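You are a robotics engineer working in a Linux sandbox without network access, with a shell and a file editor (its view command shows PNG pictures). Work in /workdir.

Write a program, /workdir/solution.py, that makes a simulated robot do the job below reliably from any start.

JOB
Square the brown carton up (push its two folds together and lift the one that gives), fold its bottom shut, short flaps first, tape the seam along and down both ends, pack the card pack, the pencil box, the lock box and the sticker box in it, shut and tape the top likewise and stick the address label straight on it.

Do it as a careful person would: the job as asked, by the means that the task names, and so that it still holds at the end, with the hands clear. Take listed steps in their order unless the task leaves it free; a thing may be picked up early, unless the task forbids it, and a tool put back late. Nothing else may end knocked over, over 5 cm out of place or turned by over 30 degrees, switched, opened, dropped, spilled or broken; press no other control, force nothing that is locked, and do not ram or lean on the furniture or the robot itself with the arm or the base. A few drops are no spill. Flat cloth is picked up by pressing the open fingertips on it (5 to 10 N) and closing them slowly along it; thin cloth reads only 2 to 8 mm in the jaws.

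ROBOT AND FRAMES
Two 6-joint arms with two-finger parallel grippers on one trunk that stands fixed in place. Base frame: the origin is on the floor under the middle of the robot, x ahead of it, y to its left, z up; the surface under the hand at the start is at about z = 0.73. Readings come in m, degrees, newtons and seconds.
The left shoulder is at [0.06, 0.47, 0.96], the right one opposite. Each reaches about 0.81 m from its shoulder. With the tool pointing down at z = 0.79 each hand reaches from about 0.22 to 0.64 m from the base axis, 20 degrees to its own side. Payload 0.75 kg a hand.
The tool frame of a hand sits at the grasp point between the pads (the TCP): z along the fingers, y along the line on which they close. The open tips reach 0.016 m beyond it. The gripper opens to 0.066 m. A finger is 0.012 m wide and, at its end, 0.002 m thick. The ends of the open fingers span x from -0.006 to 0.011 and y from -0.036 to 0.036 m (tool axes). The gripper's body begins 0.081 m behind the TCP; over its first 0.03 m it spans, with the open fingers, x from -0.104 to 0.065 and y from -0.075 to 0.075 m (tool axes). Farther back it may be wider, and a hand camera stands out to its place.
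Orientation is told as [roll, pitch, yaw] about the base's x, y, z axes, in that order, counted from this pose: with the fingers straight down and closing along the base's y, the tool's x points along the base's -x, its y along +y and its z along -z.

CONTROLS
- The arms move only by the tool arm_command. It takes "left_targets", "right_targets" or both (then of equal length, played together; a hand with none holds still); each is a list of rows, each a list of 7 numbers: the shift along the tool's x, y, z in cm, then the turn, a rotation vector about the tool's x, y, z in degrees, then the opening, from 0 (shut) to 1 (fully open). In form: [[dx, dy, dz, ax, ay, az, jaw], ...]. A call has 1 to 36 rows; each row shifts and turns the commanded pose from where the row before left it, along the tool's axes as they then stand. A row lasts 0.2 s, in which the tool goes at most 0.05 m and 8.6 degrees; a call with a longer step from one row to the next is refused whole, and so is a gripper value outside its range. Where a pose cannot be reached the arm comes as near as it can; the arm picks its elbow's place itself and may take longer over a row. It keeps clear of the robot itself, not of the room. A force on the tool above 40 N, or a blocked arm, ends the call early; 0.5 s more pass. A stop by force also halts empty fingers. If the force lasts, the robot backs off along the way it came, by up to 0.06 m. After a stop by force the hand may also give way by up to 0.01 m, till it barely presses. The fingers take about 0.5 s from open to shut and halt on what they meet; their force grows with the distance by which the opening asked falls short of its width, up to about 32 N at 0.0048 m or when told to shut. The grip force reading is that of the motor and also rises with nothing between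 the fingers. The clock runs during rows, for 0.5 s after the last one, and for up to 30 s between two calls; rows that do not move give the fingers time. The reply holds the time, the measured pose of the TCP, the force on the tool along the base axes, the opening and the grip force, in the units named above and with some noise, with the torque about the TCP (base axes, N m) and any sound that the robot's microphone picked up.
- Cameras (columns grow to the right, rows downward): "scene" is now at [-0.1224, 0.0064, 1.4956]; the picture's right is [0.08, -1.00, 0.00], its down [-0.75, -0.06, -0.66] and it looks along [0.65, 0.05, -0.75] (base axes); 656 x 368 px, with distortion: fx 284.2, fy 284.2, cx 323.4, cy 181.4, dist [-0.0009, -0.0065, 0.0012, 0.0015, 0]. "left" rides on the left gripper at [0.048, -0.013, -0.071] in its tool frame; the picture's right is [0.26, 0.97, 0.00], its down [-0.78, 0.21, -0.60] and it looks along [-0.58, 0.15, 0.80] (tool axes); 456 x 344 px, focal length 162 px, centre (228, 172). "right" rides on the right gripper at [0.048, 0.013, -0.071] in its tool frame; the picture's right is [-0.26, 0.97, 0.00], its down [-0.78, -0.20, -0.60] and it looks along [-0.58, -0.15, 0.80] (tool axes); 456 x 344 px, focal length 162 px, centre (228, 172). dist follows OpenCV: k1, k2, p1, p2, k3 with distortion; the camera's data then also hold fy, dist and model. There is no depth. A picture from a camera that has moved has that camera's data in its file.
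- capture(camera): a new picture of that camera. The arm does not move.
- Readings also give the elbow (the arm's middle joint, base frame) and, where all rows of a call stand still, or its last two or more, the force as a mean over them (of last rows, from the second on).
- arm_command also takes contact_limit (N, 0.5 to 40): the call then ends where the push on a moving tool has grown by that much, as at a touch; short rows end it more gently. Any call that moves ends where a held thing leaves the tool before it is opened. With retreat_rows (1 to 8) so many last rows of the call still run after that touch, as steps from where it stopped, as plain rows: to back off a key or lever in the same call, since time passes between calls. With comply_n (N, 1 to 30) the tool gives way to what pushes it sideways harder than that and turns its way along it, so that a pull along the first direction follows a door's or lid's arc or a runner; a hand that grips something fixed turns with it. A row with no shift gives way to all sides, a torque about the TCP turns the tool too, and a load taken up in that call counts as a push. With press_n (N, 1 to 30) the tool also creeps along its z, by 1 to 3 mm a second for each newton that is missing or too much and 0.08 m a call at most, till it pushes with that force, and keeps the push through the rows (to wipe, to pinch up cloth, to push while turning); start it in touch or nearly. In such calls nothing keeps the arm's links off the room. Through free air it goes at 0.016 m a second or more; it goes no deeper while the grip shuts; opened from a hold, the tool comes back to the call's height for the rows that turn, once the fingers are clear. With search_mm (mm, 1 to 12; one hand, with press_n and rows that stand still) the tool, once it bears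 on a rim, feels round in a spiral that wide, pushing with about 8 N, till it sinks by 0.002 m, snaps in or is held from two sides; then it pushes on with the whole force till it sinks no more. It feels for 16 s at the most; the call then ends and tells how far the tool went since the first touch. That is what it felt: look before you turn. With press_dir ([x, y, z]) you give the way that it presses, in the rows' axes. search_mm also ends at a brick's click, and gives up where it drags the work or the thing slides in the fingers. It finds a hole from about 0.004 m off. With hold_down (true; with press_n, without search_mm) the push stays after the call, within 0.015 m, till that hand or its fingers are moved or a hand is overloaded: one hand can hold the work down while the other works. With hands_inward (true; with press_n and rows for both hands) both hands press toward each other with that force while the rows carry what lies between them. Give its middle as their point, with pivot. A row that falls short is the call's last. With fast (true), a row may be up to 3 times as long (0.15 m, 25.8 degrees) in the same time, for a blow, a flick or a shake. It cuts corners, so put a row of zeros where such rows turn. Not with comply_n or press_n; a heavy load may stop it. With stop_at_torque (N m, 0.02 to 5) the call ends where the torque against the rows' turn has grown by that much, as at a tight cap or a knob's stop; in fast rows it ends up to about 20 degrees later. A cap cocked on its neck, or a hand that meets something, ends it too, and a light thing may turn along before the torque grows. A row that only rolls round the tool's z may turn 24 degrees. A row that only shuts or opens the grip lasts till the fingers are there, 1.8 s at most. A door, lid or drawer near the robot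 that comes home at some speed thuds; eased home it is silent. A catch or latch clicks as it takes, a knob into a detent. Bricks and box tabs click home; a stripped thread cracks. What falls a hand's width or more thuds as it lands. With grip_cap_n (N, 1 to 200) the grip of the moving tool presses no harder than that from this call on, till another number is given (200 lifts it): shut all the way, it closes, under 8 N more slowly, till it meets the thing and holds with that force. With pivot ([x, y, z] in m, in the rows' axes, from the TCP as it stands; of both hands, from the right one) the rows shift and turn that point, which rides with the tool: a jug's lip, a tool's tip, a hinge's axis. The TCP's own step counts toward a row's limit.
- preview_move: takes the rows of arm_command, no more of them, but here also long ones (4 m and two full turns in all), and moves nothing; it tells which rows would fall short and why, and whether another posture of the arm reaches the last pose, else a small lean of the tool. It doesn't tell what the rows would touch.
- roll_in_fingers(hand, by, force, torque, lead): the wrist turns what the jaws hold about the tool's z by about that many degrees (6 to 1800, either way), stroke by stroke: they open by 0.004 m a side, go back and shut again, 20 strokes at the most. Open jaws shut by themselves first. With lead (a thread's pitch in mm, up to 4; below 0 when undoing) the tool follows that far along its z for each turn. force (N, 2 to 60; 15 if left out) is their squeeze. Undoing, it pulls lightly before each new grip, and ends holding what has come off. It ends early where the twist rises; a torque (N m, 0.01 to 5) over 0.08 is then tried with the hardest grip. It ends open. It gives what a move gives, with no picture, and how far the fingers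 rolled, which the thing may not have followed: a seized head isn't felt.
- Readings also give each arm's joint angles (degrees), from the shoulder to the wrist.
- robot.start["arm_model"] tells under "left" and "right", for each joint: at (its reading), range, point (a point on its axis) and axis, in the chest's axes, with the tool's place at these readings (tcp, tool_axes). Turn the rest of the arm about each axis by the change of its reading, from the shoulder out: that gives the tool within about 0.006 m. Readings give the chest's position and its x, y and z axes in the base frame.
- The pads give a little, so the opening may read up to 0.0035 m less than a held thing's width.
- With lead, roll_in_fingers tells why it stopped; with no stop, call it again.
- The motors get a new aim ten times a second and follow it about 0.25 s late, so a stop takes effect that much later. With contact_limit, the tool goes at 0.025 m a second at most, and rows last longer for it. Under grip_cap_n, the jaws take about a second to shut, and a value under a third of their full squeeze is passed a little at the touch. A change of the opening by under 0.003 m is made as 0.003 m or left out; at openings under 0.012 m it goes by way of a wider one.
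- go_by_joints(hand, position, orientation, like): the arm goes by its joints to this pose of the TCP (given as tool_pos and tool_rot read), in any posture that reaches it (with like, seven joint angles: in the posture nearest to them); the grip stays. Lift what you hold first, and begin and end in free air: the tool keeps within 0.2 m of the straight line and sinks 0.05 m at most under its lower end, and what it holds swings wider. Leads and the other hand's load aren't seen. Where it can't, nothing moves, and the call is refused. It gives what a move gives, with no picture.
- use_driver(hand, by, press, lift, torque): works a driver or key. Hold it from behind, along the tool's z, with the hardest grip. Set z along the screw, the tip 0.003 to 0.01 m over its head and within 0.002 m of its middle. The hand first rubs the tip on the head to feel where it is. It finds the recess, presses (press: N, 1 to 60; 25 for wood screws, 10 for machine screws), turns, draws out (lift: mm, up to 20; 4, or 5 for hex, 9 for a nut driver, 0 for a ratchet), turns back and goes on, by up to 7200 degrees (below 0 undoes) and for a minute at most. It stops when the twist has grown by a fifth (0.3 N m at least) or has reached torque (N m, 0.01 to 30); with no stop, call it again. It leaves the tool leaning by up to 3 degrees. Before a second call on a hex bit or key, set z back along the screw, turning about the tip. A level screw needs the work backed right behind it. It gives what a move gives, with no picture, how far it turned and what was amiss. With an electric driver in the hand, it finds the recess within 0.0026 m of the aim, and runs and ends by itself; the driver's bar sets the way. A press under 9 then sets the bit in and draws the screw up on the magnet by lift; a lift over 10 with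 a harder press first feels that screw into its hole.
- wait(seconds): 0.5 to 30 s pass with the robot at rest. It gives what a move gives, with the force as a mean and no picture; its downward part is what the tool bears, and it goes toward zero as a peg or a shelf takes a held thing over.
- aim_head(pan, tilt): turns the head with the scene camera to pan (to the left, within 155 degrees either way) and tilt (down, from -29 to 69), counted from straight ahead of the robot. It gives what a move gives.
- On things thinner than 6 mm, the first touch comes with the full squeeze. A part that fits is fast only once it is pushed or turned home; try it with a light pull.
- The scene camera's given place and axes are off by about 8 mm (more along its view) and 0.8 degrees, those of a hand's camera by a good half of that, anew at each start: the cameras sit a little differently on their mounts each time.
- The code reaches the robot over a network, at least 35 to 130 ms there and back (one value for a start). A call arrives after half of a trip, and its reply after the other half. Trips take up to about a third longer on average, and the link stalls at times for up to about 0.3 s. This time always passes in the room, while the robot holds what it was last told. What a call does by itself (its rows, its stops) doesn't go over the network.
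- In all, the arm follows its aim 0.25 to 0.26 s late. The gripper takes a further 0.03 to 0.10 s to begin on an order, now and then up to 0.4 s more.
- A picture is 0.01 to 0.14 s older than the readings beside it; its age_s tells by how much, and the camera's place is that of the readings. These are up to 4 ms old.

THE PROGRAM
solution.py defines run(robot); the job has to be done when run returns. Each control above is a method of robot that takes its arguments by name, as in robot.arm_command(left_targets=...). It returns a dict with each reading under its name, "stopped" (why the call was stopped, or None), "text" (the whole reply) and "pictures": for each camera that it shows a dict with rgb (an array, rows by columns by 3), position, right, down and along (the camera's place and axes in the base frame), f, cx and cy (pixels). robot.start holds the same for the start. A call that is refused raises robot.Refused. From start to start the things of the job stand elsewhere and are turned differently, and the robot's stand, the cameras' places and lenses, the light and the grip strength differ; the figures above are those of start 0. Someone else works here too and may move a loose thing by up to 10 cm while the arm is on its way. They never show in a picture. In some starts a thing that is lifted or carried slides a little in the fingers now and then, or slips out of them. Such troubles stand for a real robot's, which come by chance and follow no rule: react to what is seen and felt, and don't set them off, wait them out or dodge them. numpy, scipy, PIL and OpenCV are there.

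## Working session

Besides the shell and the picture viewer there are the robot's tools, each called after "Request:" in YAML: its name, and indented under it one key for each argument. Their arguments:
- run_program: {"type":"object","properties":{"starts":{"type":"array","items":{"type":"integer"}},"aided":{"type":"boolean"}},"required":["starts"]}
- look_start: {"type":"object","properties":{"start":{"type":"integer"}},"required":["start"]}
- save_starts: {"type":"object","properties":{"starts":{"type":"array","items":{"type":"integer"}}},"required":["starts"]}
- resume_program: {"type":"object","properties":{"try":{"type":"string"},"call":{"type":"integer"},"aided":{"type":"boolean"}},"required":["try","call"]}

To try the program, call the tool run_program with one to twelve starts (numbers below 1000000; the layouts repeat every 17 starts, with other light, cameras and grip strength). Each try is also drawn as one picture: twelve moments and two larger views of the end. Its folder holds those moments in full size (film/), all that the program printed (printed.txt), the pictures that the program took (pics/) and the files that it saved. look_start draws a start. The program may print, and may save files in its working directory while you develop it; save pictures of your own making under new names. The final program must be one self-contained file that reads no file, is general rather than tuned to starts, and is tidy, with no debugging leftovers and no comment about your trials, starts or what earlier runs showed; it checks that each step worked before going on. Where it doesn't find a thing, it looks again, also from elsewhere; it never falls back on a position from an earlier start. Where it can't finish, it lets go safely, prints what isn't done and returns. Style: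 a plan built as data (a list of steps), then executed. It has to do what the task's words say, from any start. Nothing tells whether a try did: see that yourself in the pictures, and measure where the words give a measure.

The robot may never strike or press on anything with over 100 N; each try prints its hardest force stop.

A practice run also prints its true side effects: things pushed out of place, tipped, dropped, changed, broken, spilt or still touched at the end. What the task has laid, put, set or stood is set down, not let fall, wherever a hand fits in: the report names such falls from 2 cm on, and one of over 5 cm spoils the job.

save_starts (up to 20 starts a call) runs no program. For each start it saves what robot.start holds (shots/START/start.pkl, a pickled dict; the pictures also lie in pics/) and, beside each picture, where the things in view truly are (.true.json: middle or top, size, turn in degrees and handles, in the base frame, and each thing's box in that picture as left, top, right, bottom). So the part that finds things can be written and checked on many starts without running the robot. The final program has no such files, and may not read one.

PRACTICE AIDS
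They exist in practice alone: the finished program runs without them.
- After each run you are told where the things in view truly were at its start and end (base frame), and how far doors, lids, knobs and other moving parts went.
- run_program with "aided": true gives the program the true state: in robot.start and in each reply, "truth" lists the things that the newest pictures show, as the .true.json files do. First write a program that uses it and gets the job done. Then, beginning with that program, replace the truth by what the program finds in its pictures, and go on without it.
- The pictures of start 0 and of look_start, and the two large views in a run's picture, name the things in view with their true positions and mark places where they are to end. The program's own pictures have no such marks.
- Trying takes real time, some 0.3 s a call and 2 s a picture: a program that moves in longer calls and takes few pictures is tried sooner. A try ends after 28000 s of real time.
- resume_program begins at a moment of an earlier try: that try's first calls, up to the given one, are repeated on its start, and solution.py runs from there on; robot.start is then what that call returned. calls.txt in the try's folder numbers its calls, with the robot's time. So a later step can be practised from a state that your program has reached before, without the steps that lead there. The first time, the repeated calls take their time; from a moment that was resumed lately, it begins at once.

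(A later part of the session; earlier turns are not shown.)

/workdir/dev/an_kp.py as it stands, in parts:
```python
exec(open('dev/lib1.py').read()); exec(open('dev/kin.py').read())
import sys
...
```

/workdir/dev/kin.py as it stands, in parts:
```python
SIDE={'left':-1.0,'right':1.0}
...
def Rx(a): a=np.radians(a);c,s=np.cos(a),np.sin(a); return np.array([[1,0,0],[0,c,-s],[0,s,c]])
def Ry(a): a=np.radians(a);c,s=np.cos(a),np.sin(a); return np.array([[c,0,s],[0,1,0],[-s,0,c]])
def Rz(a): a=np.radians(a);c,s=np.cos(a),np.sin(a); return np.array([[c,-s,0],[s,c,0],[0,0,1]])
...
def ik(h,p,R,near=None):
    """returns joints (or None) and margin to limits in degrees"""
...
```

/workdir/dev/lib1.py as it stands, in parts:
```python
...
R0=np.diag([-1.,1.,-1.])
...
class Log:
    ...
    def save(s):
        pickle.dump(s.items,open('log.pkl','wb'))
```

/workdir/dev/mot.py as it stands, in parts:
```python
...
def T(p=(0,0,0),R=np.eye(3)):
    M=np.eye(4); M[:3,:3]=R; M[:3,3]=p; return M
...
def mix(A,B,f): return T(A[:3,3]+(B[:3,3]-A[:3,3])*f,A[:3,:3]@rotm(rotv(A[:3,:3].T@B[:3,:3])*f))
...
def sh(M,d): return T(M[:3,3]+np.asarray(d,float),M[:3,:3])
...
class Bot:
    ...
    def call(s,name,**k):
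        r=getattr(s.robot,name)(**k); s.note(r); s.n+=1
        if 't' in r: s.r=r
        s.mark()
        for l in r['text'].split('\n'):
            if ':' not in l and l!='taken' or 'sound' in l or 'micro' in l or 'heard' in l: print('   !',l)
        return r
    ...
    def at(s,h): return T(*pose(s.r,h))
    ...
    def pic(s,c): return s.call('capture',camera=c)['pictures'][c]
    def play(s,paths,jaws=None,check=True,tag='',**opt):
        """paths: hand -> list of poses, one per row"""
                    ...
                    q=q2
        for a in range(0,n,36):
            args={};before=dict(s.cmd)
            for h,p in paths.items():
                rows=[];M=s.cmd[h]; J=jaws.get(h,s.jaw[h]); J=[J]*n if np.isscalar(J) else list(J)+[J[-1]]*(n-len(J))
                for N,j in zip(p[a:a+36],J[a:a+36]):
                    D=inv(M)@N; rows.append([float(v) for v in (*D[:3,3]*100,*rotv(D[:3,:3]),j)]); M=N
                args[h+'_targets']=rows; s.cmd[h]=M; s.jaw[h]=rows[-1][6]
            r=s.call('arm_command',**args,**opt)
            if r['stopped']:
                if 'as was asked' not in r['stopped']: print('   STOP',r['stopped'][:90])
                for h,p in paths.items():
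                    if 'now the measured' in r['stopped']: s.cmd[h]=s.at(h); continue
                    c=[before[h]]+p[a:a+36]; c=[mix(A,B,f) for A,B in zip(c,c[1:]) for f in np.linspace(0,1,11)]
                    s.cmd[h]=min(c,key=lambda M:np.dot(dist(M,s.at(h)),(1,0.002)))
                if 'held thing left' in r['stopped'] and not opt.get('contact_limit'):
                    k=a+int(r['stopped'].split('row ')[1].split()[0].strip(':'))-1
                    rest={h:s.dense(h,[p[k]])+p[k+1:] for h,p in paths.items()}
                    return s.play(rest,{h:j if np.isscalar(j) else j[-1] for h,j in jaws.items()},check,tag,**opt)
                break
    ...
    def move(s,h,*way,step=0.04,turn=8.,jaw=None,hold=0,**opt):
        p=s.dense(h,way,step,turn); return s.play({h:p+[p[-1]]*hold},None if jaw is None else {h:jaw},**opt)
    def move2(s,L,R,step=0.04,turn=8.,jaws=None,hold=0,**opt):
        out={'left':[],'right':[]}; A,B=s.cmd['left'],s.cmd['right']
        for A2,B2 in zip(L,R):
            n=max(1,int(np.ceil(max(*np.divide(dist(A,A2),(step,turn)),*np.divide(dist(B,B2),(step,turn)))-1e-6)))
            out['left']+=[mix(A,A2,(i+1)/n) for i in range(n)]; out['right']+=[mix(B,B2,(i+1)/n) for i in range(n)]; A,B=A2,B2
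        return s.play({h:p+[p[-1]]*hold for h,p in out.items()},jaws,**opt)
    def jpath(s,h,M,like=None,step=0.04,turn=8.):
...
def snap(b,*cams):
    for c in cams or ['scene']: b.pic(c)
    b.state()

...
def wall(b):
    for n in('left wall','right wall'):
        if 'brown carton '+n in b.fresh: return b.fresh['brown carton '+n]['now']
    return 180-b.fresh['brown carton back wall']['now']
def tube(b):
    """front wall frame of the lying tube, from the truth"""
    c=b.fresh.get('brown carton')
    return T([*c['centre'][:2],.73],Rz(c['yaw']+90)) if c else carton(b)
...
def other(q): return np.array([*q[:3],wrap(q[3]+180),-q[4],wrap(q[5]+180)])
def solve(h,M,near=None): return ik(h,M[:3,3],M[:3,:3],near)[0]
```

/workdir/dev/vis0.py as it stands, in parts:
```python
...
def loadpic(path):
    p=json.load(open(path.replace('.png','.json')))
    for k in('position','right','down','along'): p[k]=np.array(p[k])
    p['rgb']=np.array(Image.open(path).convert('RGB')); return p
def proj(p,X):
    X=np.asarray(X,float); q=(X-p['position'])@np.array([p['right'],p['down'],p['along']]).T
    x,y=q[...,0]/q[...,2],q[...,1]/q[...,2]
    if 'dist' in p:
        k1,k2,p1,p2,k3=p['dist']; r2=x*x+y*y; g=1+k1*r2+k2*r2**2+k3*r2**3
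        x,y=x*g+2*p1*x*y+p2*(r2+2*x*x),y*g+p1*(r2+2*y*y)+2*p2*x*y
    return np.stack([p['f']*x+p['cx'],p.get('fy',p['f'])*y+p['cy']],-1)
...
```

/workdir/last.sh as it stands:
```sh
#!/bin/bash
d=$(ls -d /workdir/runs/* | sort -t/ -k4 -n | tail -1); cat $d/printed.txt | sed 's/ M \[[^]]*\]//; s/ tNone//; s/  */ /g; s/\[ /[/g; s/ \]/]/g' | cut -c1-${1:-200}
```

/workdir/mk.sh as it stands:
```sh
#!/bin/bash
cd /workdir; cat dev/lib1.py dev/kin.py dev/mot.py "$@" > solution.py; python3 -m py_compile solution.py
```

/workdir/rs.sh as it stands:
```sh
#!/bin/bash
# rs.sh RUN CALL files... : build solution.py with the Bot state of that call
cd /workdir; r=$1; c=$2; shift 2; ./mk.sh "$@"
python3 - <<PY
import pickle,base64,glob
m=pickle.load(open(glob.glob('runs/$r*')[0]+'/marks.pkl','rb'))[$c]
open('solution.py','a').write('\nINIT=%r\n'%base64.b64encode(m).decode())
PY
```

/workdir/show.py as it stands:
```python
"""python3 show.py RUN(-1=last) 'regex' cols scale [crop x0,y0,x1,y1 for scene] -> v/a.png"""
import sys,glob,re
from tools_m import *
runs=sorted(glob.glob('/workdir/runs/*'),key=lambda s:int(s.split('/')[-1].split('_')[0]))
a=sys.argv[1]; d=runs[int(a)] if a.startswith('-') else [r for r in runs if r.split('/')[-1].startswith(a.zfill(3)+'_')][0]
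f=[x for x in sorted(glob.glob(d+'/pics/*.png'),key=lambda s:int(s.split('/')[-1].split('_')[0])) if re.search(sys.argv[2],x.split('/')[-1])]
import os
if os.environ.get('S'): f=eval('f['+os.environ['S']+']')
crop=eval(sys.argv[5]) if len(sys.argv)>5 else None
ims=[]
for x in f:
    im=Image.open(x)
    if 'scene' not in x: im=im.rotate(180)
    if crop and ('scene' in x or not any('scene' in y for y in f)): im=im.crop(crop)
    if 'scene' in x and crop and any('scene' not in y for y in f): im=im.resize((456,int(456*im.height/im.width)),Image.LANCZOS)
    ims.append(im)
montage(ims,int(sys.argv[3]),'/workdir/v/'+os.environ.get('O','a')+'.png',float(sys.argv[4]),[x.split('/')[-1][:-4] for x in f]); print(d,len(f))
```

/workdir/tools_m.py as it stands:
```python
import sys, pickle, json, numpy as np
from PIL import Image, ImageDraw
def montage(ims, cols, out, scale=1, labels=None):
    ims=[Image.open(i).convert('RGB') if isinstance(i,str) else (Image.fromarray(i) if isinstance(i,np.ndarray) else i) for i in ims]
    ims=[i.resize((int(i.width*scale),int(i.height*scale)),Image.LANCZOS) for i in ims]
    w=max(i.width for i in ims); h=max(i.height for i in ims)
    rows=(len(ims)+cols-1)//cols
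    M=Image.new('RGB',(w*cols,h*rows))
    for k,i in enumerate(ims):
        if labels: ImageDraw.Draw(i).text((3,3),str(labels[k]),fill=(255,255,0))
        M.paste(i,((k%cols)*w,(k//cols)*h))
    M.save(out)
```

```bash
cd /workdir; cat dev/layouts.py; python3 dev/layouts.py; ls -t v | head -5
```

```text
import json,numpy as np,cv2,sys
sys.path.insert(0,'/workdir')
from PIL import Image
def truth(n):
    tr={}
    for c in('right','left','scene'):
        for t in json.load(open(f'/workdir/shots/{n}/pics/000_{c}.true.json'))['things']: tr[t['name']]=t
    return tr
if __name__=='__main__':
  ims=[]
  for n in range(17):
    tr=truth(n); im=np.full((260,400,3),255,np.uint8); S=300
    P=lambda x,y:(int(200-y*S),int(270-x*S))
    for x in np.arange(0,1,.1): cv2.line(im,P(x,-.7),P(x,.7),(225,225,225))
    for y in np.arange(-.6,.7,.1): cv2.line(im,P(0,y),P(1,y),(225,225,225) if abs(y)>.01 else (170,170,170))
    cv2.line(im,P(.17,-.7),P(.17,.7),(0,0,0)); cv2.line(im,P(.5,-.7),P(.5,.7),(170,170,170))
    def rect(c,s,yaw,col,off=(0,0)):
        a=np.radians(yaw); R=np.array([[np.cos(a),-np.sin(a)],[np.sin(a),np.cos(a)]])
        q=[np.array(c[:2])+R@(np.array([i*s[0]/2,j*s[1]/2])+off) for i,j in((1,1),(1,-1),(-1,-1),(-1,1))]
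        cv2.polylines(im,[np.array([P(*p) for p in q])],True,col,1,cv2.LINE_AA)
    for k,col in{'card pack':(255,0,200),'pencil box':(200,160,0),'lock box':(0,0,255),'sticker box':(0,160,0),'label feeder':(0,0,0),'address label':(120,120,120),'carton leaflet':(90,90,90),'red tape gun':(255,0,0)}.items():
        if k in tr: rect(tr[k]['centre'],tr[k]['size'],tr[k]['yaw'],col)
    if 'red tape gun' in tr: cv2.circle(im,P(*tr['red tape gun']['handles'][0][:2]),3,(255,0,0),-1)
    c=tr['brown carton inside']; rect(c['top'],(.36,.244),c['yaw'],(150,90,30),(.075,.04))
    cv2.putText(im,str(n),(5,20),0,.7,(0,0,0)); ims.append(im)
    f=lambda k:(tr[k]['centre'][:2],tr[k]['yaw']) if k in tr else None
    print(n,'feeder',f('label feeder'),'leaflet',f('carton leaflet'),'gun',f('red tape gun'),'carton',c['top'][:2],c['yaw'])
  ims+=[ims[0]*0]*3
  Image.fromarray(np.vstack([np.hstack(ims[i:i+4]) for i in range(0,20,4)])).save('/workdir/v/a.png')
0 feeder ([0.481, 0.194], -79.0) leaflet ([0.728, -0.15], -93.0) gun None carton [0.407, 0.0] -134.0
1 feeder None leaflet None gun None carton [0.45, -0.191] -76.0
2 feeder ([0.598, 0.048], -96.0) leaflet None gun None carton [0.292, -0.221] -84.0
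3 feeder ([0.56, 0.107], -72.0) leaflet ([0.695, -0.272], -94.0) gun None carton [0.321, -0.129] -107.0
4 feeder ([0.583, 0.11], -90.0) leaflet None gun None carton [0.347, -0.125] -90.0
5 feeder ([0.633, 0.06], -90.0) leaflet None gun None carton [0.397, -0.175] -90.0
6 feeder ([0.647, 0.138], -60.0) leaflet ([0.744, -0.262], -97.0) gun None carton [0.474, -0.18] -103.0
7 feeder None leaflet None gun ([0.456, -0.626], 10.0) carton [0.397, -0.225] -90.0
8 feeder ([0.683, 0.11], -90.0) leaflet None gun None carton [0.447, -0.125] -90.0
9 feeder ([0.578, 0.081], -101.0) leaflet None gun None carton [0.373, -0.123] -111.0
10 feeder ([0.585, 0.154], -81.0) leaflet None gun None carton [0.278, -0.132] -70.0
11 feeder ([0.604, 0.193], -93.0) leaflet None gun None carton [0.286, -0.066] -88.0
12 feeder ([0.583, 0.16], -90.0) leaflet None gun None carton [0.347, -0.075] -90.0
13 feeder ([0.576, 0.034], -66.0) leaflet None gun ([0.474, -0.565], 24.0) carton [0.306, -0.185] -77.0
14 feeder None leaflet None gun None carton [0.447, -0.075] -90.0
15 feeder ([0.583, 0.01], -90.0) leaflet None gun ([0.406, -0.626], 10.0) carton [0.404, -0.254] -99.0
16 feeder ([0.598, 0.093], -104.0) leaflet None gun None carton [0.376, -0.096] -102.0
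a.png
b.png
c.png
```

View /workdir/v/a.png

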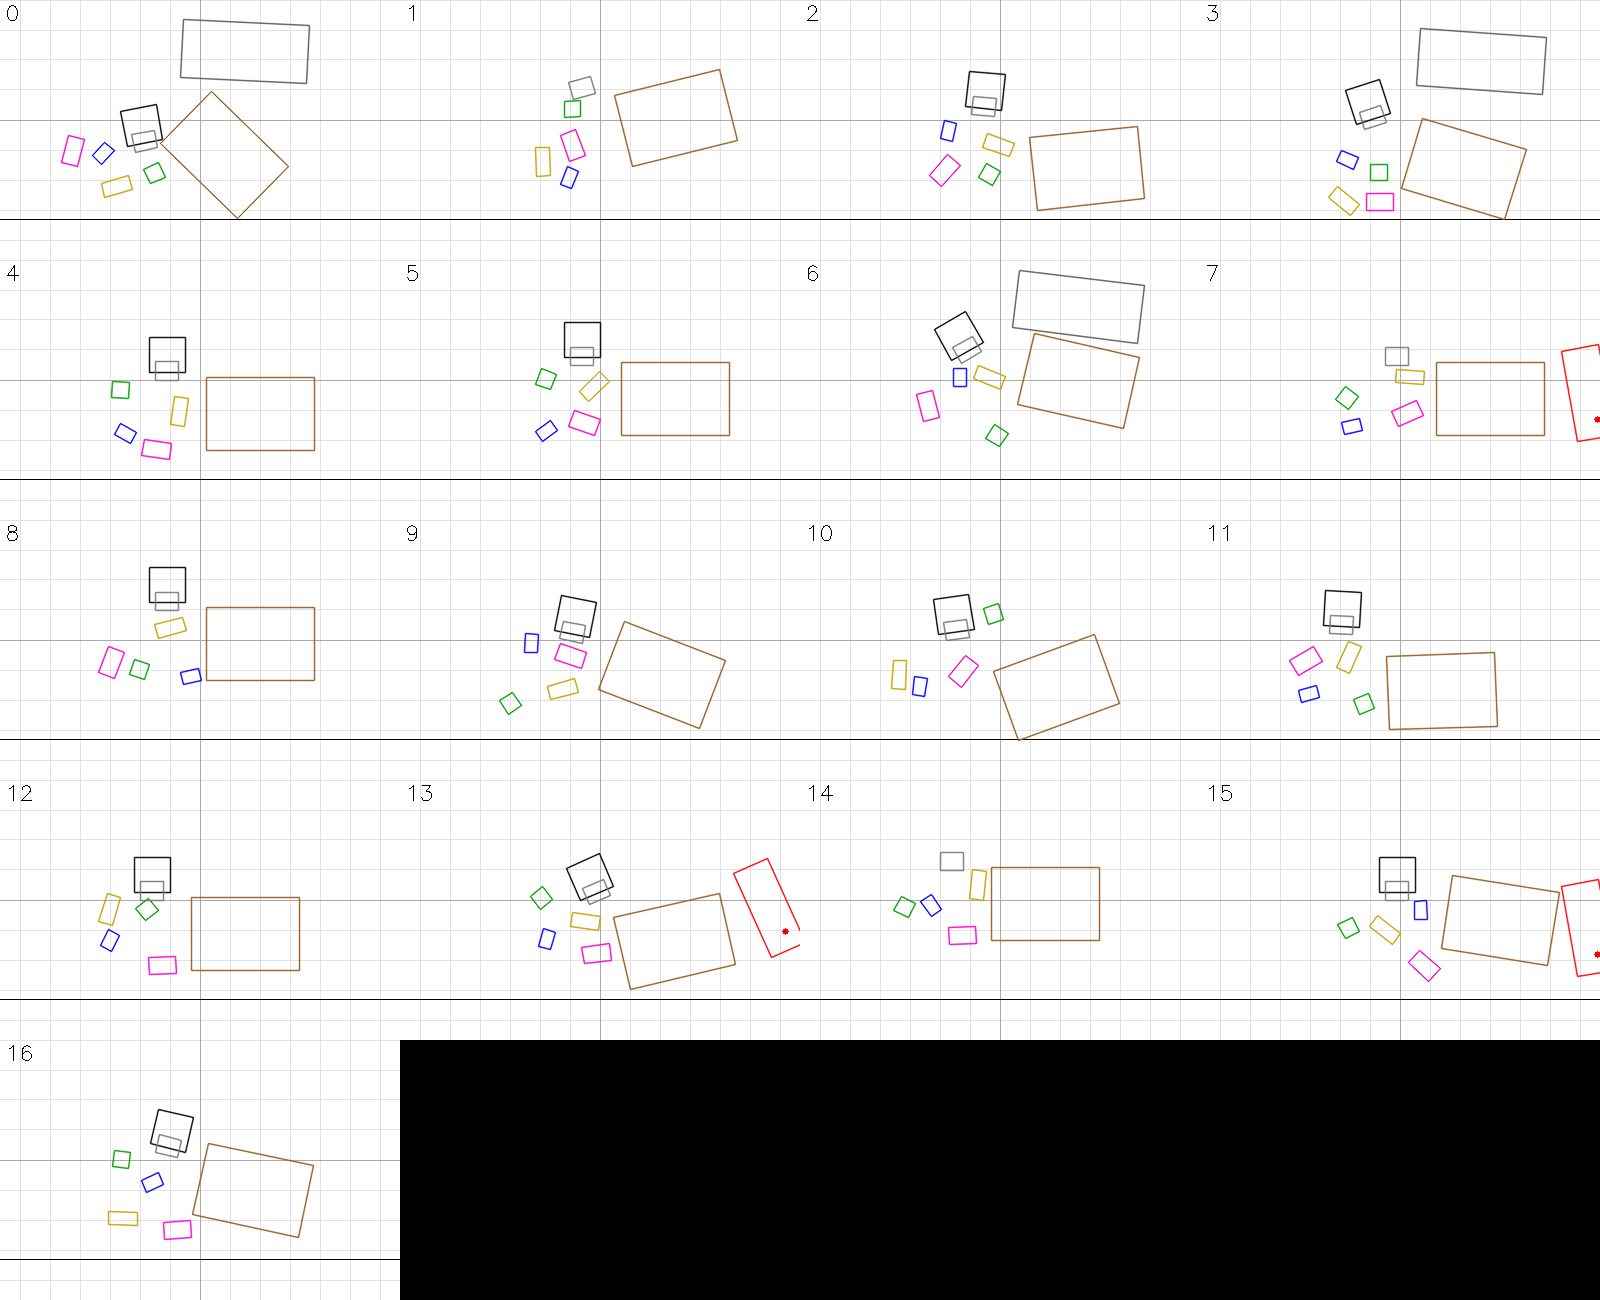

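```bash
cd /workdir; cat dev/vis0.py; cat > dev/an_tab.py <<'E'
import sys; sys.path.insert(0,'/workdir'); sys.path.insert(0,'/workdir/dev')
from vis0 import *
from PIL import Image
ims=[]
for n in range(17):
    p=loadpic(f'/workdir/shots/{n}/pics/000_scene.png')
    xs=np.linspace(.8,.1,210); ys=np.linspace(.7,-.7,420)
    P=np.stack([*np.meshgrid(xs,ys,indexing='ij'),np.full((210,420),.73)],-1)
    uv=proj(p,P.reshape(-1,3)).reshape(210,420,-1).astype(np.float32)
    im=cv2.remap(p['rgb'],uv[...,0],uv[...,1],cv2.INTER_LINEAR)
    for x in (.2,.3,.4): r=int((.8-x)*300); im[r,::4]=(255,255,0)
    im[::4,210]=(255,255,0)
    cv2.putText(im,str(n),(5,20),0,.7,(255,0,0),2); ims.append(im)
ims+=[ims[0]*0]*3
Image.fromarray(np.vstack([np.hstack(ims[i:i+4]) for i in range(0,20,4)])).save('/workdir/v/a.png')
E
python3 dev/an_tab.py
```

```text
import json,numpy as np,cv2
from PIL import Image
def loadpic(path):
    p=json.load(open(path.replace('.png','.json')))
    for k in('position','right','down','along'): p[k]=np.array(p[k])
    p['rgb']=np.array(Image.open(path).convert('RGB')); return p
def proj(p,X):
    X=np.asarray(X,float); q=(X-p['position'])@np.array([p['right'],p['down'],p['along']]).T
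    x,y=q[...,0]/q[...,2],q[...,1]/q[...,2]
    if 'dist' in p:
        k1,k2,p1,p2,k3=p['dist']; r2=x*x+y*y; g=1+k1*r2+k2*r2**2+k3*r2**3
        x,y=x*g+2*p1*x*y+p2*(r2+2*x*x),y*g+p1*(r2+2*y*y)+2*p2*x*y
    return np.stack([p['f']*x+p['cx'],p.get('fy',p['f'])*y+p['cy']],-1)
def ortho(p,o,ex,ey,ur,vr,res=0.0005,grid=0.02):
    u=np.arange(ur[0],ur[1],res);v=np.arange(vr[1],vr[0],-res);U,V=np.meshgrid(u,v)
    uv=proj(p,np.array(o)+U[...,None]*np.array(ex)+V[...,None]*np.array(ey)).astype(np.float32)
    im=cv2.remap(p['rgb'],uv[...,0]-.5,uv[...,1]-.5,cv2.INTER_CUBIC)
    if grid:
        for a in np.arange(np.ceil(ur[0]/grid),ur[1]/grid):
            for b in np.arange(np.ceil(vr[0]/grid),vr[1]/grid):
                c=(int((a*grid-ur[0])/res),int((vr[1]-b*grid)/res)); cv2.circle(im,c,1 if (a%5 or b%5) else 3,(0,255,255),-1)
    return im
```

View /workdir/v/a.png

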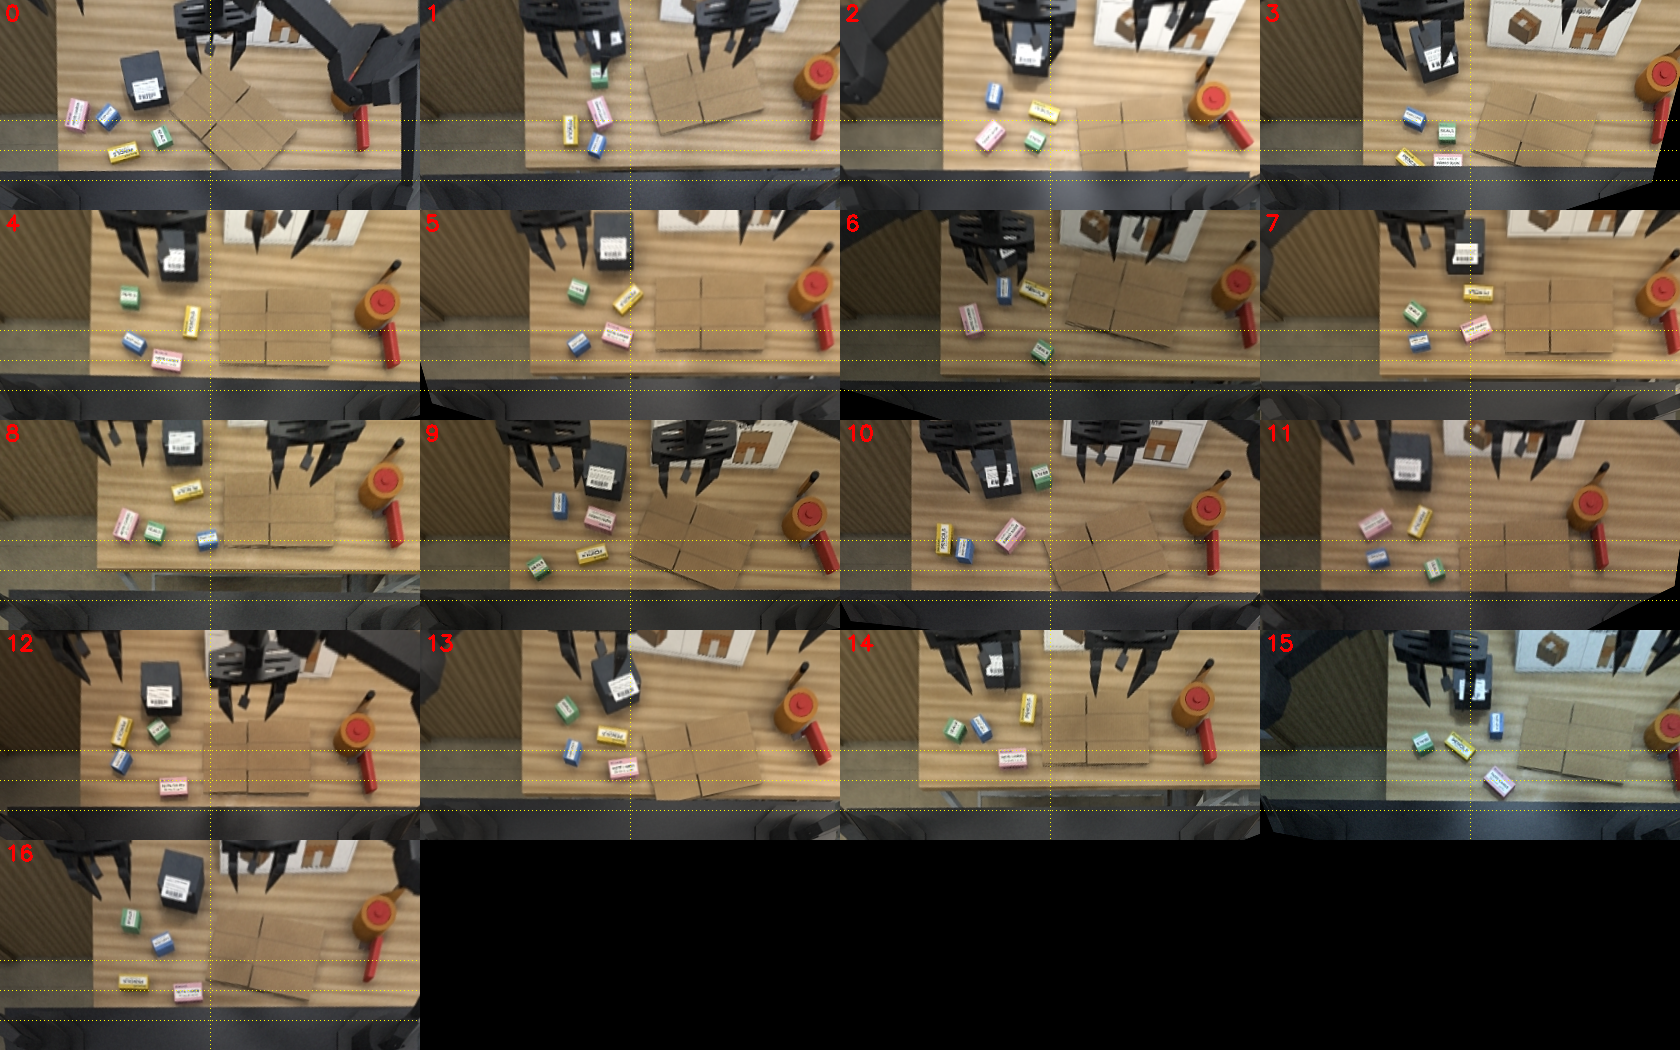

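```bash
cd /workdir; python3 - <<'E'
import pickle
L=pickle.load(open('runs/029_start12/log.pkl','rb'))
for n,k,r in L[3:6]:
    print(n,{a:(b if not isinstance(b,list) else len(b)) for a,b in k.items()}); print(r['text'][:1200]); print([x for x in r.keys()])
E
```

```text
arm_command {'right_targets': 14}
t: 81.2
left_tool_pos: [0.3972, 0.2425, 0.9314]
left_tool_rot: [-0.3, -50.1, -91.0]
left_ft_force: [2.6, -1.6, -2.5]
left_moment: [0.0, -0.08, 0.02]
left_finger_gap: 0.0459
left_grip_force: 0.1
left_joint angles: [12.3, 10.3, 0.0, 117.7, 61.0, 59.3, -115.7]
left_elbow: [0.17, 0.4461, 1.244]
right_tool_pos: [0.2697, -0.1265, 0.9294]
right_tool_rot: [-81.2, -7.7, 127.9]
right_ft_force: [1.3, 0.8, 1.5]
right_moment: [0.04, 0.09, 0.02]
right_finger_gap: 0.0529
right_grip_force: 0.0
right_joint angles: [75.6, 12.2, 0.0, 147.4, 40.4, -65.2, -95.4]
right_elbow: [0.0902, -0.3521, 1.2411]
right joints allow a turn about the tool's z of: [240.0, -70.0]
chest position: [0.0, -0.0, 0.96]
chest axes: [[1.0, 0.0, 0.0], [0.0, 1.0, 0.0], [0.0, 0.0, 1.0]]
head pan, tilt: [-8.0, 52.0]
['stopped', 'text', 't', 'left_tool_pos', 'left_tool_rot', 'left_ft_force', 'left_moment', 'left_finger_gap', 'left_grip_force', 'left_joint angles', 'left_elbow', 'right_tool_pos', 'right_tool_rot', 'right_ft_force', 'right_moment', 'right_finger_gap', 'right_grip_force', 'right_joint angles', 'right_elbow', "right joints allow a turn about the tool's z of", 'chest position', 'chest axes', 'head pan, tilt', 'truth', 'pictures']
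arm_command {'right_targets': 8}
t: 82.6
left_tool_pos: [0.3971, 0.2425, 0.9315]
left_tool_rot: [-0.2, -50.1, -91.0]
left_ft_force: [3.2, -1.2, -3.4]
left_moment: [0.03, -0.09, 0.05]
left_finger_gap: 0.0459
left_grip_force: 0.1
left_joint angles: [12.3, 10.3, 0.0, 117.7, 61.0, 59.3, -115.7]
left_elbow: [0.17, 0.4461, 1.244]
right_tool_pos: [0.2691, -0.1299, 0.8951]
right_tool_rot: [-81.4, -7.1, 127.8]
right_ft_force: [-1.7, -4.8, 9.2]
right_moment: [-0.57, 0.7, 0.12]
right_finger_gap: 0.0529
right_grip_force: 0.0
right_joint angles: [75.7, 21.1, 0.0, 147.4, 38.5, -72.4, -90.0]
right_elbow: [0.1, -0.3121, 1.2179]
right hand out of reach, approached as far as the arm can: row 4 (row 4: the arm would meet the robot's body; short by 0.004 m and 0.0 degrees)
right joints allow a turn about the tool's z of: [10.0, 0.0]
chest position: [0.0, -0.0, 0.96]
chest axes: [[1.0, 0.0, 0.0], [0.0, 1.0, 0.0], [0.0, 0.0, 1.0]]
head pan, tilt: [-8.0, 52.0]
['stopped', 'text', 't', 'left_tool_pos', 'left_tool_rot', 'left_ft_force', 'left_moment', 'left_finger_gap', 'left_grip_force', 'left_joint angles', 'left_elbow', 'right_tool_pos', 'right_tool_rot', 'right_ft_force', 'right_moment', 'right_finger_gap', 'right_grip_force', 'right_joint angles', 'right_elbow', 'right hand out of reach, approached as far as the arm can', "right joints allow a turn about the tool's z of", 'chest position', 'chest axes', 'head pan, tilt', 'truth', 'pictures']
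capture {'camera': 'right'}
taken
['stopped', 'text', 'taken', 'truth', 'pictures']
```

```bash
cd /workdir; python3 - <<'E'
s=open('dev/mot.py').read()
s=s.replace("""            r=s.call('arm_command',**args,**opt)
            if r['stopped']:""","""            r=s.call('arm_command',**args,**opt)
            for k in r:
                if 'out of reach' in k: h=k.split()[0]; print('   SHORT',h,r[k]); s.cmd[h]=s.at(h)
            if r['stopped']:""")
open('dev/mot.py','w').write(s)
s=open('dev/kin.py').read()
s=s.replace("[2,178]","[2,146]")
open('dev/kin.py','w').write(s)
E
cat > dev/e20.py <<'E'
def body(b):
    b.move2([sh(b.cmd['left'],[0,.02,.02]),sh(b.cmd['left'],[0,.1,.2])],[sh(b.cmd['right'],[0,-.02,.01]),sh(b.cmd['right'],[0,-.04,.04]),][:2])
    b.move('right',sh(b.cmd['right'],[0,0,.1]))
    b.pic('scene'); C=tube(b); th=wall(b); a=38
    def G(h,th,back=0):
        """pinch pose in the frame at the tube's middle"""
        s=-SIDE[h]; R=Rx(90-th); return T(np.array([0,s*.107,0])+R@[-.105,0,0],R@Ry(-(90-a))@R0)@T([0,0,-back])
    def mid(th): return C@T([0,-.075*np.cos(np.radians(th)),.004+.075*np.sin(np.radians(th))])
    M=mid(th)
    b.play({h:b.jpath(h,sh(M@G(h,th,.07),[0,0,.06])) for h in SIDE},{h:.75 for h in SIDE},tag='over')
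    b.move2(*[[M@G(h,th,.06),M@G(h,th,.02),M@G(h,th)] for h in('left','right')],step=.015,tag='in'); snap(b,'left','right','scene')
    b.play({h:[b.cmd[h]]*4 for h in SIDE},{h:0 for h in SIDE},tag='pinch'); snap(b,'left','right','scene')
    M=sh(mid(90),[0,0,.02])
    b.move2(*[[M@G(h,90)] for h in('left','right')],step=.008,turn=4,tag='square'); snap(b)
    E=T([.36,-.01,.73+.122],Ry(75))
    P=[sh(mix(M,sh(E,[0,0,.02]),f),[0,0,.03*np.sin(np.pi*f)]) for f in np.linspace(0,1,19)[1:]]
    b.play({h:[N@G(h,90) for N in P[:9]] for h in SIDE},tag='turn'); snap(b)
    b.play({h:[N@G(h,90) for N in P[9:]] for h in SIDE},tag='turn'); snap(b)
    b.play({h:[b.cmd[h]]*4 for h in SIDE},grip_cap_n=3,tag='ease'); snap(b)
    b.move2(*[[E@G(h,90)] for h in('left','right')],step=.005,tag='down'); snap(b,'left','right','scene')
    b.play({h:[b.cmd[h]]*4 for h in SIDE},{h:.3 for h in SIDE},grip_cap_n=200,tag='open'); snap(b)
E
./rs.sh 019 47 dev/e20.py; cat dev/fake.py; python3 -c "
exec(open('dev/lib1.py').read()+open('dev/kin.py').read()+open('dev/mot.py').read())
print(Rx(19)@[0,0,1])"
```

```text
"""dry run of solution.py on a kinematic stand-in: python3 dev/fake.py START"""
import sys,pickle,json,copy,os
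ns={}; exec(open('/workdir/solution.py').read(),ns); globals().update({k:v for k,v in ns.items() if not k.startswith('__')})
class Fake:
    class Refused(Exception): pass
    def __init__(s,n):
        s.start=pickle.load(open(f'/workdir/shots/{n}/start.pkl','rb')); tr={}
        for c in('scene','left','right'):
            for t in json.load(open(f'/workdir/shots/{n}/pics/000_{c}.true.json'))['things']: tr[t['name']]=t
        s.start['truth']=list(tr.values()); s.r=copy.copy(s.start); s.r['text']='a: 0'; s.M={h:T(*pose(s.r,h)) for h in SIDE}
    def arm_command(s,**k):
        s.r=dict(s.r)
        for h in SIDE:
            for row in k.get(h+'_targets',[]):
                assert np.linalg.norm(row[:3])<=5*(3 if k.get('fast') else 1) and np.linalg.norm(row[3:6])<=8.6*(3 if k.get('fast') else 1),row
                s.M[h]=s.M[h]@T(np.array(row[:3])/100,rotm(row[3:6])); q,m=ik(h,s.M[h][:3,3],s.M[h][:3,:3],joints(s.r,h))
                if m<0: print('FAKE unreachable',h,q,m)
                if q is not None: s.r[h+'_joint angles']=list(np.insert(q,2,0))
                s.r[h+'_finger_gap']=round(row[6]*0.0659,4)
            s.r[h+'_tool_pos']=list(s.M[h][:3,3]); s.r[h+'_tool_rot']=list(torpy(s.M[h][:3,:3]))
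        s.r['t']=round(s.r['t']+.5+.2*len(k.get('left_targets',k.get('right_targets'))),1); return s.r
    def __getattr__(s,n): return lambda **k: s.r
os.makedirs('/tmp/fake',exist_ok=True); os.chdir('/tmp/fake'); run(Fake(int(sys.argv[1])))
[ 0.    -0.326  0.946]
```

Request:
resume_program:
  try: "019_start12"
  call: 47
  aided: true

```text
start 12: the program ran to its end; ended at 85 s after 4 calls; force stops 0; side effects: none; picture: runs/030_start12/film.png
truly, at the start (base frame, m): card pack middle [0.282, 0.125, 0.742], turned -87.0 degrees; brown carton inside top [0.347, -0.075, 0.808], turned -90.0 degrees; pencil box middle [0.469, 0.301, 0.739], turned 163.0 degrees; lock box middle [0.365, 0.3, 0.746], turned 152.0 degrees; sticker box middle [0.468, 0.176, 0.744], turned 128.0 degrees; address label middle [0.53, 0.16, 0.806], turned -90.0 degrees; brown carton left bottom flap middle [0.307, -0.045, 0.738], turned to 0.0 degrees (shut 90.0, open 0.0); brown carton front bottom flap middle [0.303, -0.075, 0.732], turned to 0.0 degrees (shut 90.0, open 0.0); brown carton left wall middle [0.387, -0.045, 0.738], turned to 2.0 degrees (shut 90.0, open 0.0); brown carton back bottom flap middle [0.303, -0.225, 0.741], turned to 0.0 degrees (shut 90.0, open 0.0); brown carton back wall middle [0.387, -0.225, 0.741], turned to 178.0 degrees (shut 90.0, open 0.0); brown carton left top flap middle [0.467, -0.045, 0.738], turned to 0.0 degrees (shut 90.0, open 0.0); brown carton front top flap middle [0.471, -0.075, 0.732], turned to 0.0 degrees (shut 90.0, open 0.0); label feeder middle [0.583, 0.16, 0.767], turned -90.0 degrees; brown carton back top flap middle [0.471, -0.225, 0.741], turned to 0.0 degrees (shut 90.0, open 0.0)
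truly, at the end (base frame, m): brown carton middle [0.412, -0.038, 0.732], turned -89.0 degrees; card pack middle [0.282, 0.125, 0.742], turned -87.0 degrees; brown carton inside top [0.372, -0.039, 0.808], turned -89.0 degrees; pencil box middle [0.469, 0.301, 0.739], turned 163.0 degrees; lock box middle [0.365, 0.3, 0.746], turned 152.0 degrees; sticker box middle [0.471, 0.18, 0.744], turned 128.0 degrees; address label middle [0.53, 0.16, 0.806], turned -90.0 degrees; brown carton back bottom flap middle [0.329, -0.089, 0.877], turned to 0.0 degrees (shut 90.0, open 0.0); brown carton left bottom flap middle [0.33, 0.042, 0.805], turned to -0.0 degrees (shut 90.0, open 0.0); brown carton right bottom flap middle [0.335, -0.171, 0.804], turned to -0.0 degrees (shut 90.0, open 0.0); brown carton back wall middle [0.413, -0.087, 0.877], turned to 109.2 degrees (shut 90.0, open 0.0); brown carton right wall middle [0.415, -0.169, 0.804], turned to 70.8 degrees (shut 90.0, open 0.0); brown carton left wall middle [0.41, 0.044, 0.805], turned to 70.8 degrees (shut 90.0, open 0.0); brown carton front bottom flap middle [0.328, -0.04, 0.733], turned to 1.1 degrees (shut 90.0, open 0.0); brown carton back top flap middle [0.497, -0.085, 0.877], turned to 0.0 degrees (shut 90.0, open 0.0); brown carton right top flap middle [0.495, -0.167, 0.804], turned to -0.0 degrees (shut 90.0, open 0.0)
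truly, parts that move: brown carton left bottom flap turns from 90 (shut) to 0 (open) degrees: 0 at the start, 0 to 0 on the way, -0 at the end; brown carton front bottom flap turns from 90 (shut) to 0 (open) degrees: 0 at the start, 0 to 1.1 on the way, 1.1 at the end; brown carton left wall turns from 90 (shut) to 0 (open) degrees: 2 at the start, 2 to 70.8 on the way, 70.8 at the end; brown carton back bottom flap turns from 90 (shut) to 0 (open) degrees: 0 at the start, 0 to 0 on the way, 0 at the end; brown carton back wall turns from 90 (shut) to 0 (open) degrees: 178 at the start, 109.2 to 178 on the way, 109.2 at the end; brown carton left top flap turns from 90 (shut) to 0 (open) degrees: 0 at the start, 0 to 0 on the way, 0 at the end; brown carton front top flap turns from 90 (shut) to 0 (open) degrees: 0 at the start, 0 to 0.8 on the way, 0.8 at the end; brown carton back top flap turns from 90 (shut) to 0 (open) degrees: 0 at the start, 0 to 0 on the way, 0 at the end
@G(h,th)] for h in('left','right')],step=.015,tag='in'); snap(b,'left','right','scene')
    ~~~~~~~^^^^^^^^^^^^^^^^^^^^^^^^^^^^^^^^^^^^^^^^^^^^^^^^^^^^^^^^^^^^^^^^^^^^^^^^^^^^^^^^^^^^^^^^
  File "solution.py", line 147, in move2
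    return s.play({h:p+[p[-1]]*hold for h,p in out.items()},jaws,**opt)
           ~~~~~~^^^^^^^^^^^^^^^^^^^^^^^^^^^^^^^^^^^^^^^^^^^^^^^^^^^^^^
  File "solution.py", line 106, in play
    if m<0: raise Unreachable(f'{h} {tag} row {i}/{n} {M[:3,3]} {q2} {m:.1f}')
            ^^^^^^^^^^^^^^^^^^^^^^^^^^^^^^^^^^^^^^^^^^^^^^^^^^^^^^^^^^^^^^^^^^
<run_path>.Unreachable: right in row 4/10 [ 0.262 -0.184  0.84 ] [ 79.341  14.93  143.275 -99.027  47.732 177.053] -2.1
real 10
```

```bash
cd /workdir; cat > dev/base.py <<'E'
exec(open('/workdir/dev/lib1.py').read()+open('/workdir/dev/kin.py').read()+open('/workdir/dev/mot.py').read())
def trace(h,P,alt=False,show=4,tag=''):
    q=solve(h,P[0])
    if q is None: print(tag,h,'start unreachable',ik(h,P[0][:3,3],P[0][:3,:3])[1]); return -99
    if alt: q=other(q)
    ms=[];qs=[];jump=0
    for M in P:
        q2,m=ik(h,M[:3,3],M[:3,:3],q); ms.append(m)
        if q2 is not None: jump=max(jump,np.abs(q2-q).max()); q=q2
        qs.append(q2)
    if show: print(tag,h[0],'alt' if alt else '   ',f'min {min(ms):.0f}@{int(np.argmin(ms))} jump {jump:.0f} |',' | '.join('none' if qs[i] is None else ','.join(f'{v:.0f}' for v in qs[i]) for i in np.linspace(0,len(P)-1,show).astype(int)))
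    return min(ms)
E
cat > /tmp/a.py <<'E'
exec(open('/workdir/dev/base.py').read())
for x0,y0 in((.412,-.064),(.45,-.02),(.45,-.17)):
 for a in(38,):
  for flip in(0,180):
   for h in SIDE:
    s=-SIDE[h]
    def G(th,back=0): R=Rx(90-th); return T(np.array([0,s*.107,0])+R@[-.105,0,0],R@Ry(-(90-a))@R0@Rz(flip))@T([0,0,-back])
    M=T([x0,y0,.805]); E=T([.38,-.01,.87],Ry(70))
    P=[M@G(70,.05),M@G(70),M@G(80)]+[mix(sh(M,[0,0,.02]),E,f)@G(90) for f in np.linspace(0,1,12)]
    trace(h,P,tag=f'{x0},{y0} a{a} f{flip}')
E
python3 /tmp/a.py
```

```text
0.412,-0.064 a38 f0 l     min 24@1 jump 11 | 84,43,86,-57,75,102 | 76,32,100,-60,54,116 | 63,22,89,-14,63,68 | 47,32,63,13,98,48
0.412,-0.064 a38 f0 r     min -10@1 jump 22 | 78,17,142,-100,48,179 | 71,18,127,-73,45,130 | 58,11,105,-14,57,65 | 46,29,68,13,96,45
0.412,-0.064 a38 f180 l     min 24@1 jump 11 | 84,43,86,-57,75,-78 | 76,32,100,-60,54,-64 | 63,22,89,-14,63,-112 | 47,32,63,13,98,-132
0.412,-0.064 a38 f180 r     min 4@0 jump 22 | 78,17,142,-100,48,-1 | 71,18,127,-73,45,-50 | 58,11,105,-14,57,-115 | 46,29,68,13,96,-135
0.45,-0.02 a38 f0 l     min 28@14 jump 12 | 79,38,97,-61,68,105 | 70,29,107,-65,48,118 | 60,20,92,-14,62,65 | 47,32,63,13,98,48
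0.45,-0.02 a38 f0 r     min -0@1 jump 21 | 73,22,131,-100,45,171 | 68,24,116,-69,45,122 | 58,16,99,-14,59,64 | 46,29,68,13,96,45
0.45,-0.02 a38 f180 l     min 28@14 jump 12 | 79,38,97,-61,68,-75 | 70,29,107,-65,48,-62 | 60,20,92,-14,62,-115 | 47,32,63,13,98,-132
0.45,-0.02 a38 f180 r     min 15@0 jump 21 | 73,22,131,-100,45,-9 | 68,24,116,-69,45,-58 | 58,16,99,-14,59,-116 | 46,29,68,13,96,-135
0.45,-0.17 a38 f0 l     min 0@1 jump 14 | 81,68,36,-54,87,80 | 75,49,67,-51,62,100 | 64,31,73,-13,70,68 | 47,32,63,13,98,48
0.45,-0.17 a38 f0 r     min -140@14 jump 24 | 58,10,159,-131,47,-165 | 57,10,143,-92,37,-221 | 52,6,112,-13,54,-301 | 46,29,68,13,96,-315
0.45,-0.17 a38 f180 l     min 0@1 jump 14 | 81,68,36,-54,87,-100 | 75,49,67,-51,62,-80 | 64,31,73,-13,70,-112 | 47,32,63,13,98,-132
0.45,-0.17 a38 f180 r     min -13@0 jump 24 | 58,10,159,-131,47,15 | 57,10,143,-92,37,-41 | 52,6,112,-13,54,-121 | 46,29,68,13,96,-135
```

```bash
cd /workdir; sed -i 's/R@Ry(-(90-a))@R0)@T/R@Ry(-(90-a))@R0@Rz(180))@T/' dev/e20.py; ./rs.sh 019 47 dev/e20.py
```

```text
(no output)
```

Request:
resume_program:
  try: "019_start12"
  call: 47
  aided: true

```text
start 12: the program ran to its end; ended at 89 s after 15 calls; force stops 0; side effects: none; picture: runs/031_start12/film.png
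truly, at the start (base frame, m): card pack middle [0.282, 0.125, 0.742], turned -87.0 degrees; brown carton inside top [0.347, -0.075, 0.808], turned -90.0 degrees; pencil box middle [0.469, 0.301, 0.739], turned 163.0 degrees; lock box middle [0.365, 0.3, 0.746], turned 152.0 degrees; sticker box middle [0.468, 0.176, 0.744], turned 128.0 degrees; address label middle [0.53, 0.16, 0.806], turned -90.0 degrees; brown carton left bottom flap middle [0.307, -0.045, 0.738], turned to 0.0 degrees (shut 90.0, open 0.0); brown carton front bottom flap middle [0.303, -0.075, 0.732], turned to 0.0 degrees (shut 90.0, open 0.0); brown carton left wall middle [0.387, -0.045, 0.738], turned to 2.0 degrees (shut 90.0, open 0.0); brown carton back bottom flap middle [0.303, -0.225, 0.741], turned to 0.0 degrees (shut 90.0, open 0.0); brown carton back wall middle [0.387, -0.225, 0.741], turned to 178.0 degrees (shut 90.0, open 0.0); brown carton left top flap middle [0.467, -0.045, 0.738], turned to 0.0 degrees (shut 90.0, open 0.0); brown carton front top flap middle [0.471, -0.075, 0.732], turned to 0.0 degrees (shut 90.0, open 0.0); label feeder middle [0.583, 0.16, 0.767], turned -90.0 degrees; brown carton back top flap middle [0.471, -0.225, 0.741], turned to 0.0 degrees (shut 90.0, open 0.0)
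truly, at the end (base frame, m): brown carton middle [0.412, -0.038, 0.732], turned -89.0 degrees; card pack middle [0.282, 0.125, 0.742], turned -87.0 degrees; pencil box middle [0.469, 0.301, 0.739], turned 163.0 degrees; lock box middle [0.365, 0.3, 0.746], turned 152.0 degrees; sticker box middle [0.471, 0.181, 0.744], turned 128.0 degrees; address label middle [0.53, 0.16, 0.806], turned -90.0 degrees; brown carton right bottom flap middle [0.335, -0.171, 0.804], turned to -0.0 degrees (shut 90.0, open 0.0); brown carton left bottom flap middle [0.33, 0.042, 0.805], turned to -0.0 degrees (shut 90.0, open 0.0); brown carton back bottom flap middle [0.329, -0.089, 0.877], turned to 0.0 degrees (shut 90.0, open 0.0); brown carton right wall middle [0.415, -0.169, 0.804], turned to 70.8 degrees (shut 90.0, open 0.0); brown carton front bottom flap middle [0.328, -0.04, 0.733], turned to 1.1 degrees (shut 90.0, open 0.0); brown carton back wall middle [0.413, -0.087, 0.877], turned to 109.2 degrees (shut 90.0, open 0.0); brown carton left wall middle [0.41, 0.044, 0.805], turned to 70.8 degrees (shut 90.0, open 0.0); brown carton right top flap middle [0.495, -0.167, 0.804], turned to -0.0 degrees (shut 90.0, open 0.0); brown carton back top flap middle [0.497, -0.085, 0.877], turned to 0.0 degrees (shut 90.0, open 0.0); brown carton left top flap middle [0.49, 0.046, 0.805], turned to 0.0 degrees (shut 90.0, open 0.0)
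truly, parts that move: brown carton left bottom flap turns from 90 (shut) to 0 (open) degrees: 0 at the start, 0 to 0 on the way, -0 at the end; brown carton front bottom flap turns from 90 (shut) to 0 (open) degrees: 0 at the start, 0 to 1.1 on the way, 1.1 at the end; brown carton left wall turns from 90 (shut) to 0 (open) degrees: 2 at the start, 2 to 70.8 on the way, 70.8 at the end; brown carton back bottom flap turns from 90 (shut) to 0 (open) degrees: 0 at the start, 0 to 0 on the way, 0 at the end; brown carton back wall turns from 90 (shut) to 0 (open) degrees: 178 at the start, 109.2 to 178 on the way, 109.2 at the end; brown carton left top flap turns from 90 (shut) to 0 (open) degrees: 0 at the start, 0 to 0 on the way, 0 at the end; brown carton front top flap turns from 90 (shut) to 0 (open) degrees: 0 at the start, 0 to 0.8 on the way, 0.8 at the end; brown carton back top flap turns from 90 (shut) to 0 (open) degrees: 0 at the start, 0 to 0 on the way, 0 at the end
35, in body
    b.play({h:[N@G(h,90) for N in P[:9]] for h in SIDE},tag='turn'); snap(b)
    ~~~~~~^^^^^^^^^^^^^^^^^^^^^^^^^^^^^^^^^^^^^^^^^^^^^^^^^^^^^^^^^
  File "solution.py", line 115, in play
    r=s.call('arm_command',**args,**opt)
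  File "solution.py", line 85, in call
    r=getattr(s.robot,name)(**k); s.note(r); s.n+=1
  File "solution.py", line 23, in f
    r=getattr(s.robot,n)(**k); s.items.append((n,k,s.strip(r))); return r
           ~~~~~~~~~~~~^^
Refused: row 1 steps farther than a row can; nothing moved
real 17
```

```bash
cd /workdir; ./last.sh 220; python3 show.py -1 'scene' 3 1.0 '[150,40,500,330]'
```

```text
#48 77s l at 399,193,929 err 0,-0,-4 F 3,-1,-2 gap 45.9 q 20,13,114,63,54,-111
#48 77s r at 393,-302,901 err 1,1,-7 F 1,2,-2 gap 45.9 q 26,10,108,1,62,-62
#49 79s r at 392,-304,998 err 0,-1,-10 F -0,2,-4 gap 45.9 q 26,4,97,1,80,-63
#51 83s over l at 253,30,905 err 2,3,-1 F -1,6,1 gap 50.0 q 86,36,83,-54,82,-84
#51 83s over r at 260,-185,904 err 5,1,-1 F 0,5,-2 gap 50.0 q 80,1,142,-84,49,-23
 SHORT left row 4 (row 4: the arm would meet the robot's body; short by 0.004 m and 0.0 degrees)
 SHORT right row 4 (row 4: the arm would meet the robot's body; short by 0.009 m and 0.0 degrees)
#52 85s in l at 257,27,861 err 0,0,0 F 0,-1,3 gap 50.0 q 85,41,84,-55,78,-79
#52 85s in r at 264,-180,866 err 0,0,0 F -0,3,2 gap 50.0 q 80,10,142,-94,48,-10
 TRUE LW=71 carton[0.412, -0.038, 0.732] y-89.0 t0
#56 87s pinch l at 257,27,861 err 0,0,-0 F -1,4,3 gap 0.0 q 85,41,84,-55,78,-79
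#56 87s pinch r at 264,-181,865 err 0,-1,-1 F 0,-1,2 gap 0.0 q 79,10,142,-94,48,-10
 TRUE LW=71 carton[0.412, -0.038, 0.732] y-89.0 t0
 SHORT left row 1 (row 1: the arm would meet the robot's body; short by 0.008 m and 2.0 degrees)
 SHORT right row 1 (row 1: the arm would meet the robot's body; short by 0.005 m and 2.0 degrees)
#60 88s square l at 257,27,861 err 0,0,0 F -2,2,4 gap 0.0 q 85,41,84,-55,78,-79
#60 88s square r at 264,-182,863 err 0,0,0 F -2,-2,1 gap 0.0 q 79,10,142,-94,48,-10
 TRUE LW=71 carton[0.412, -0.038, 0.732] y-89.0 t0
Traceback (most recent call last):
 File "solution.py", line 178, in run
 try: body(b)
 ~~~~^^^
 File "solution.py", line 235, in body
 b.play({h:[N@G(h,90) for N in P[:9]] for h in SIDE},tag='turn'); snap(b)
 ~~~~~~^^^^^^^^^^^^^^^^^^^^^^^^^^^^^^^^^^^^^^^^^^^^^^^^^^^^^^^^^
 File "solution.py", line 115, in play
 r=s.call('arm_command',**args,**opt)
 File "solution.py", line 85, in call
 r=getattr(s.robot,name)(**k); s.note(r); s.n+=1
 File "solution.py", line 23, in f
 r=getattr(s.robot,n)(**k); s.items.append((n,k,s.strip(r))); return r
Refused: row 1 steps farther than a row can; nothing moved
real 17 
/workdir/runs/031_start12 5
```

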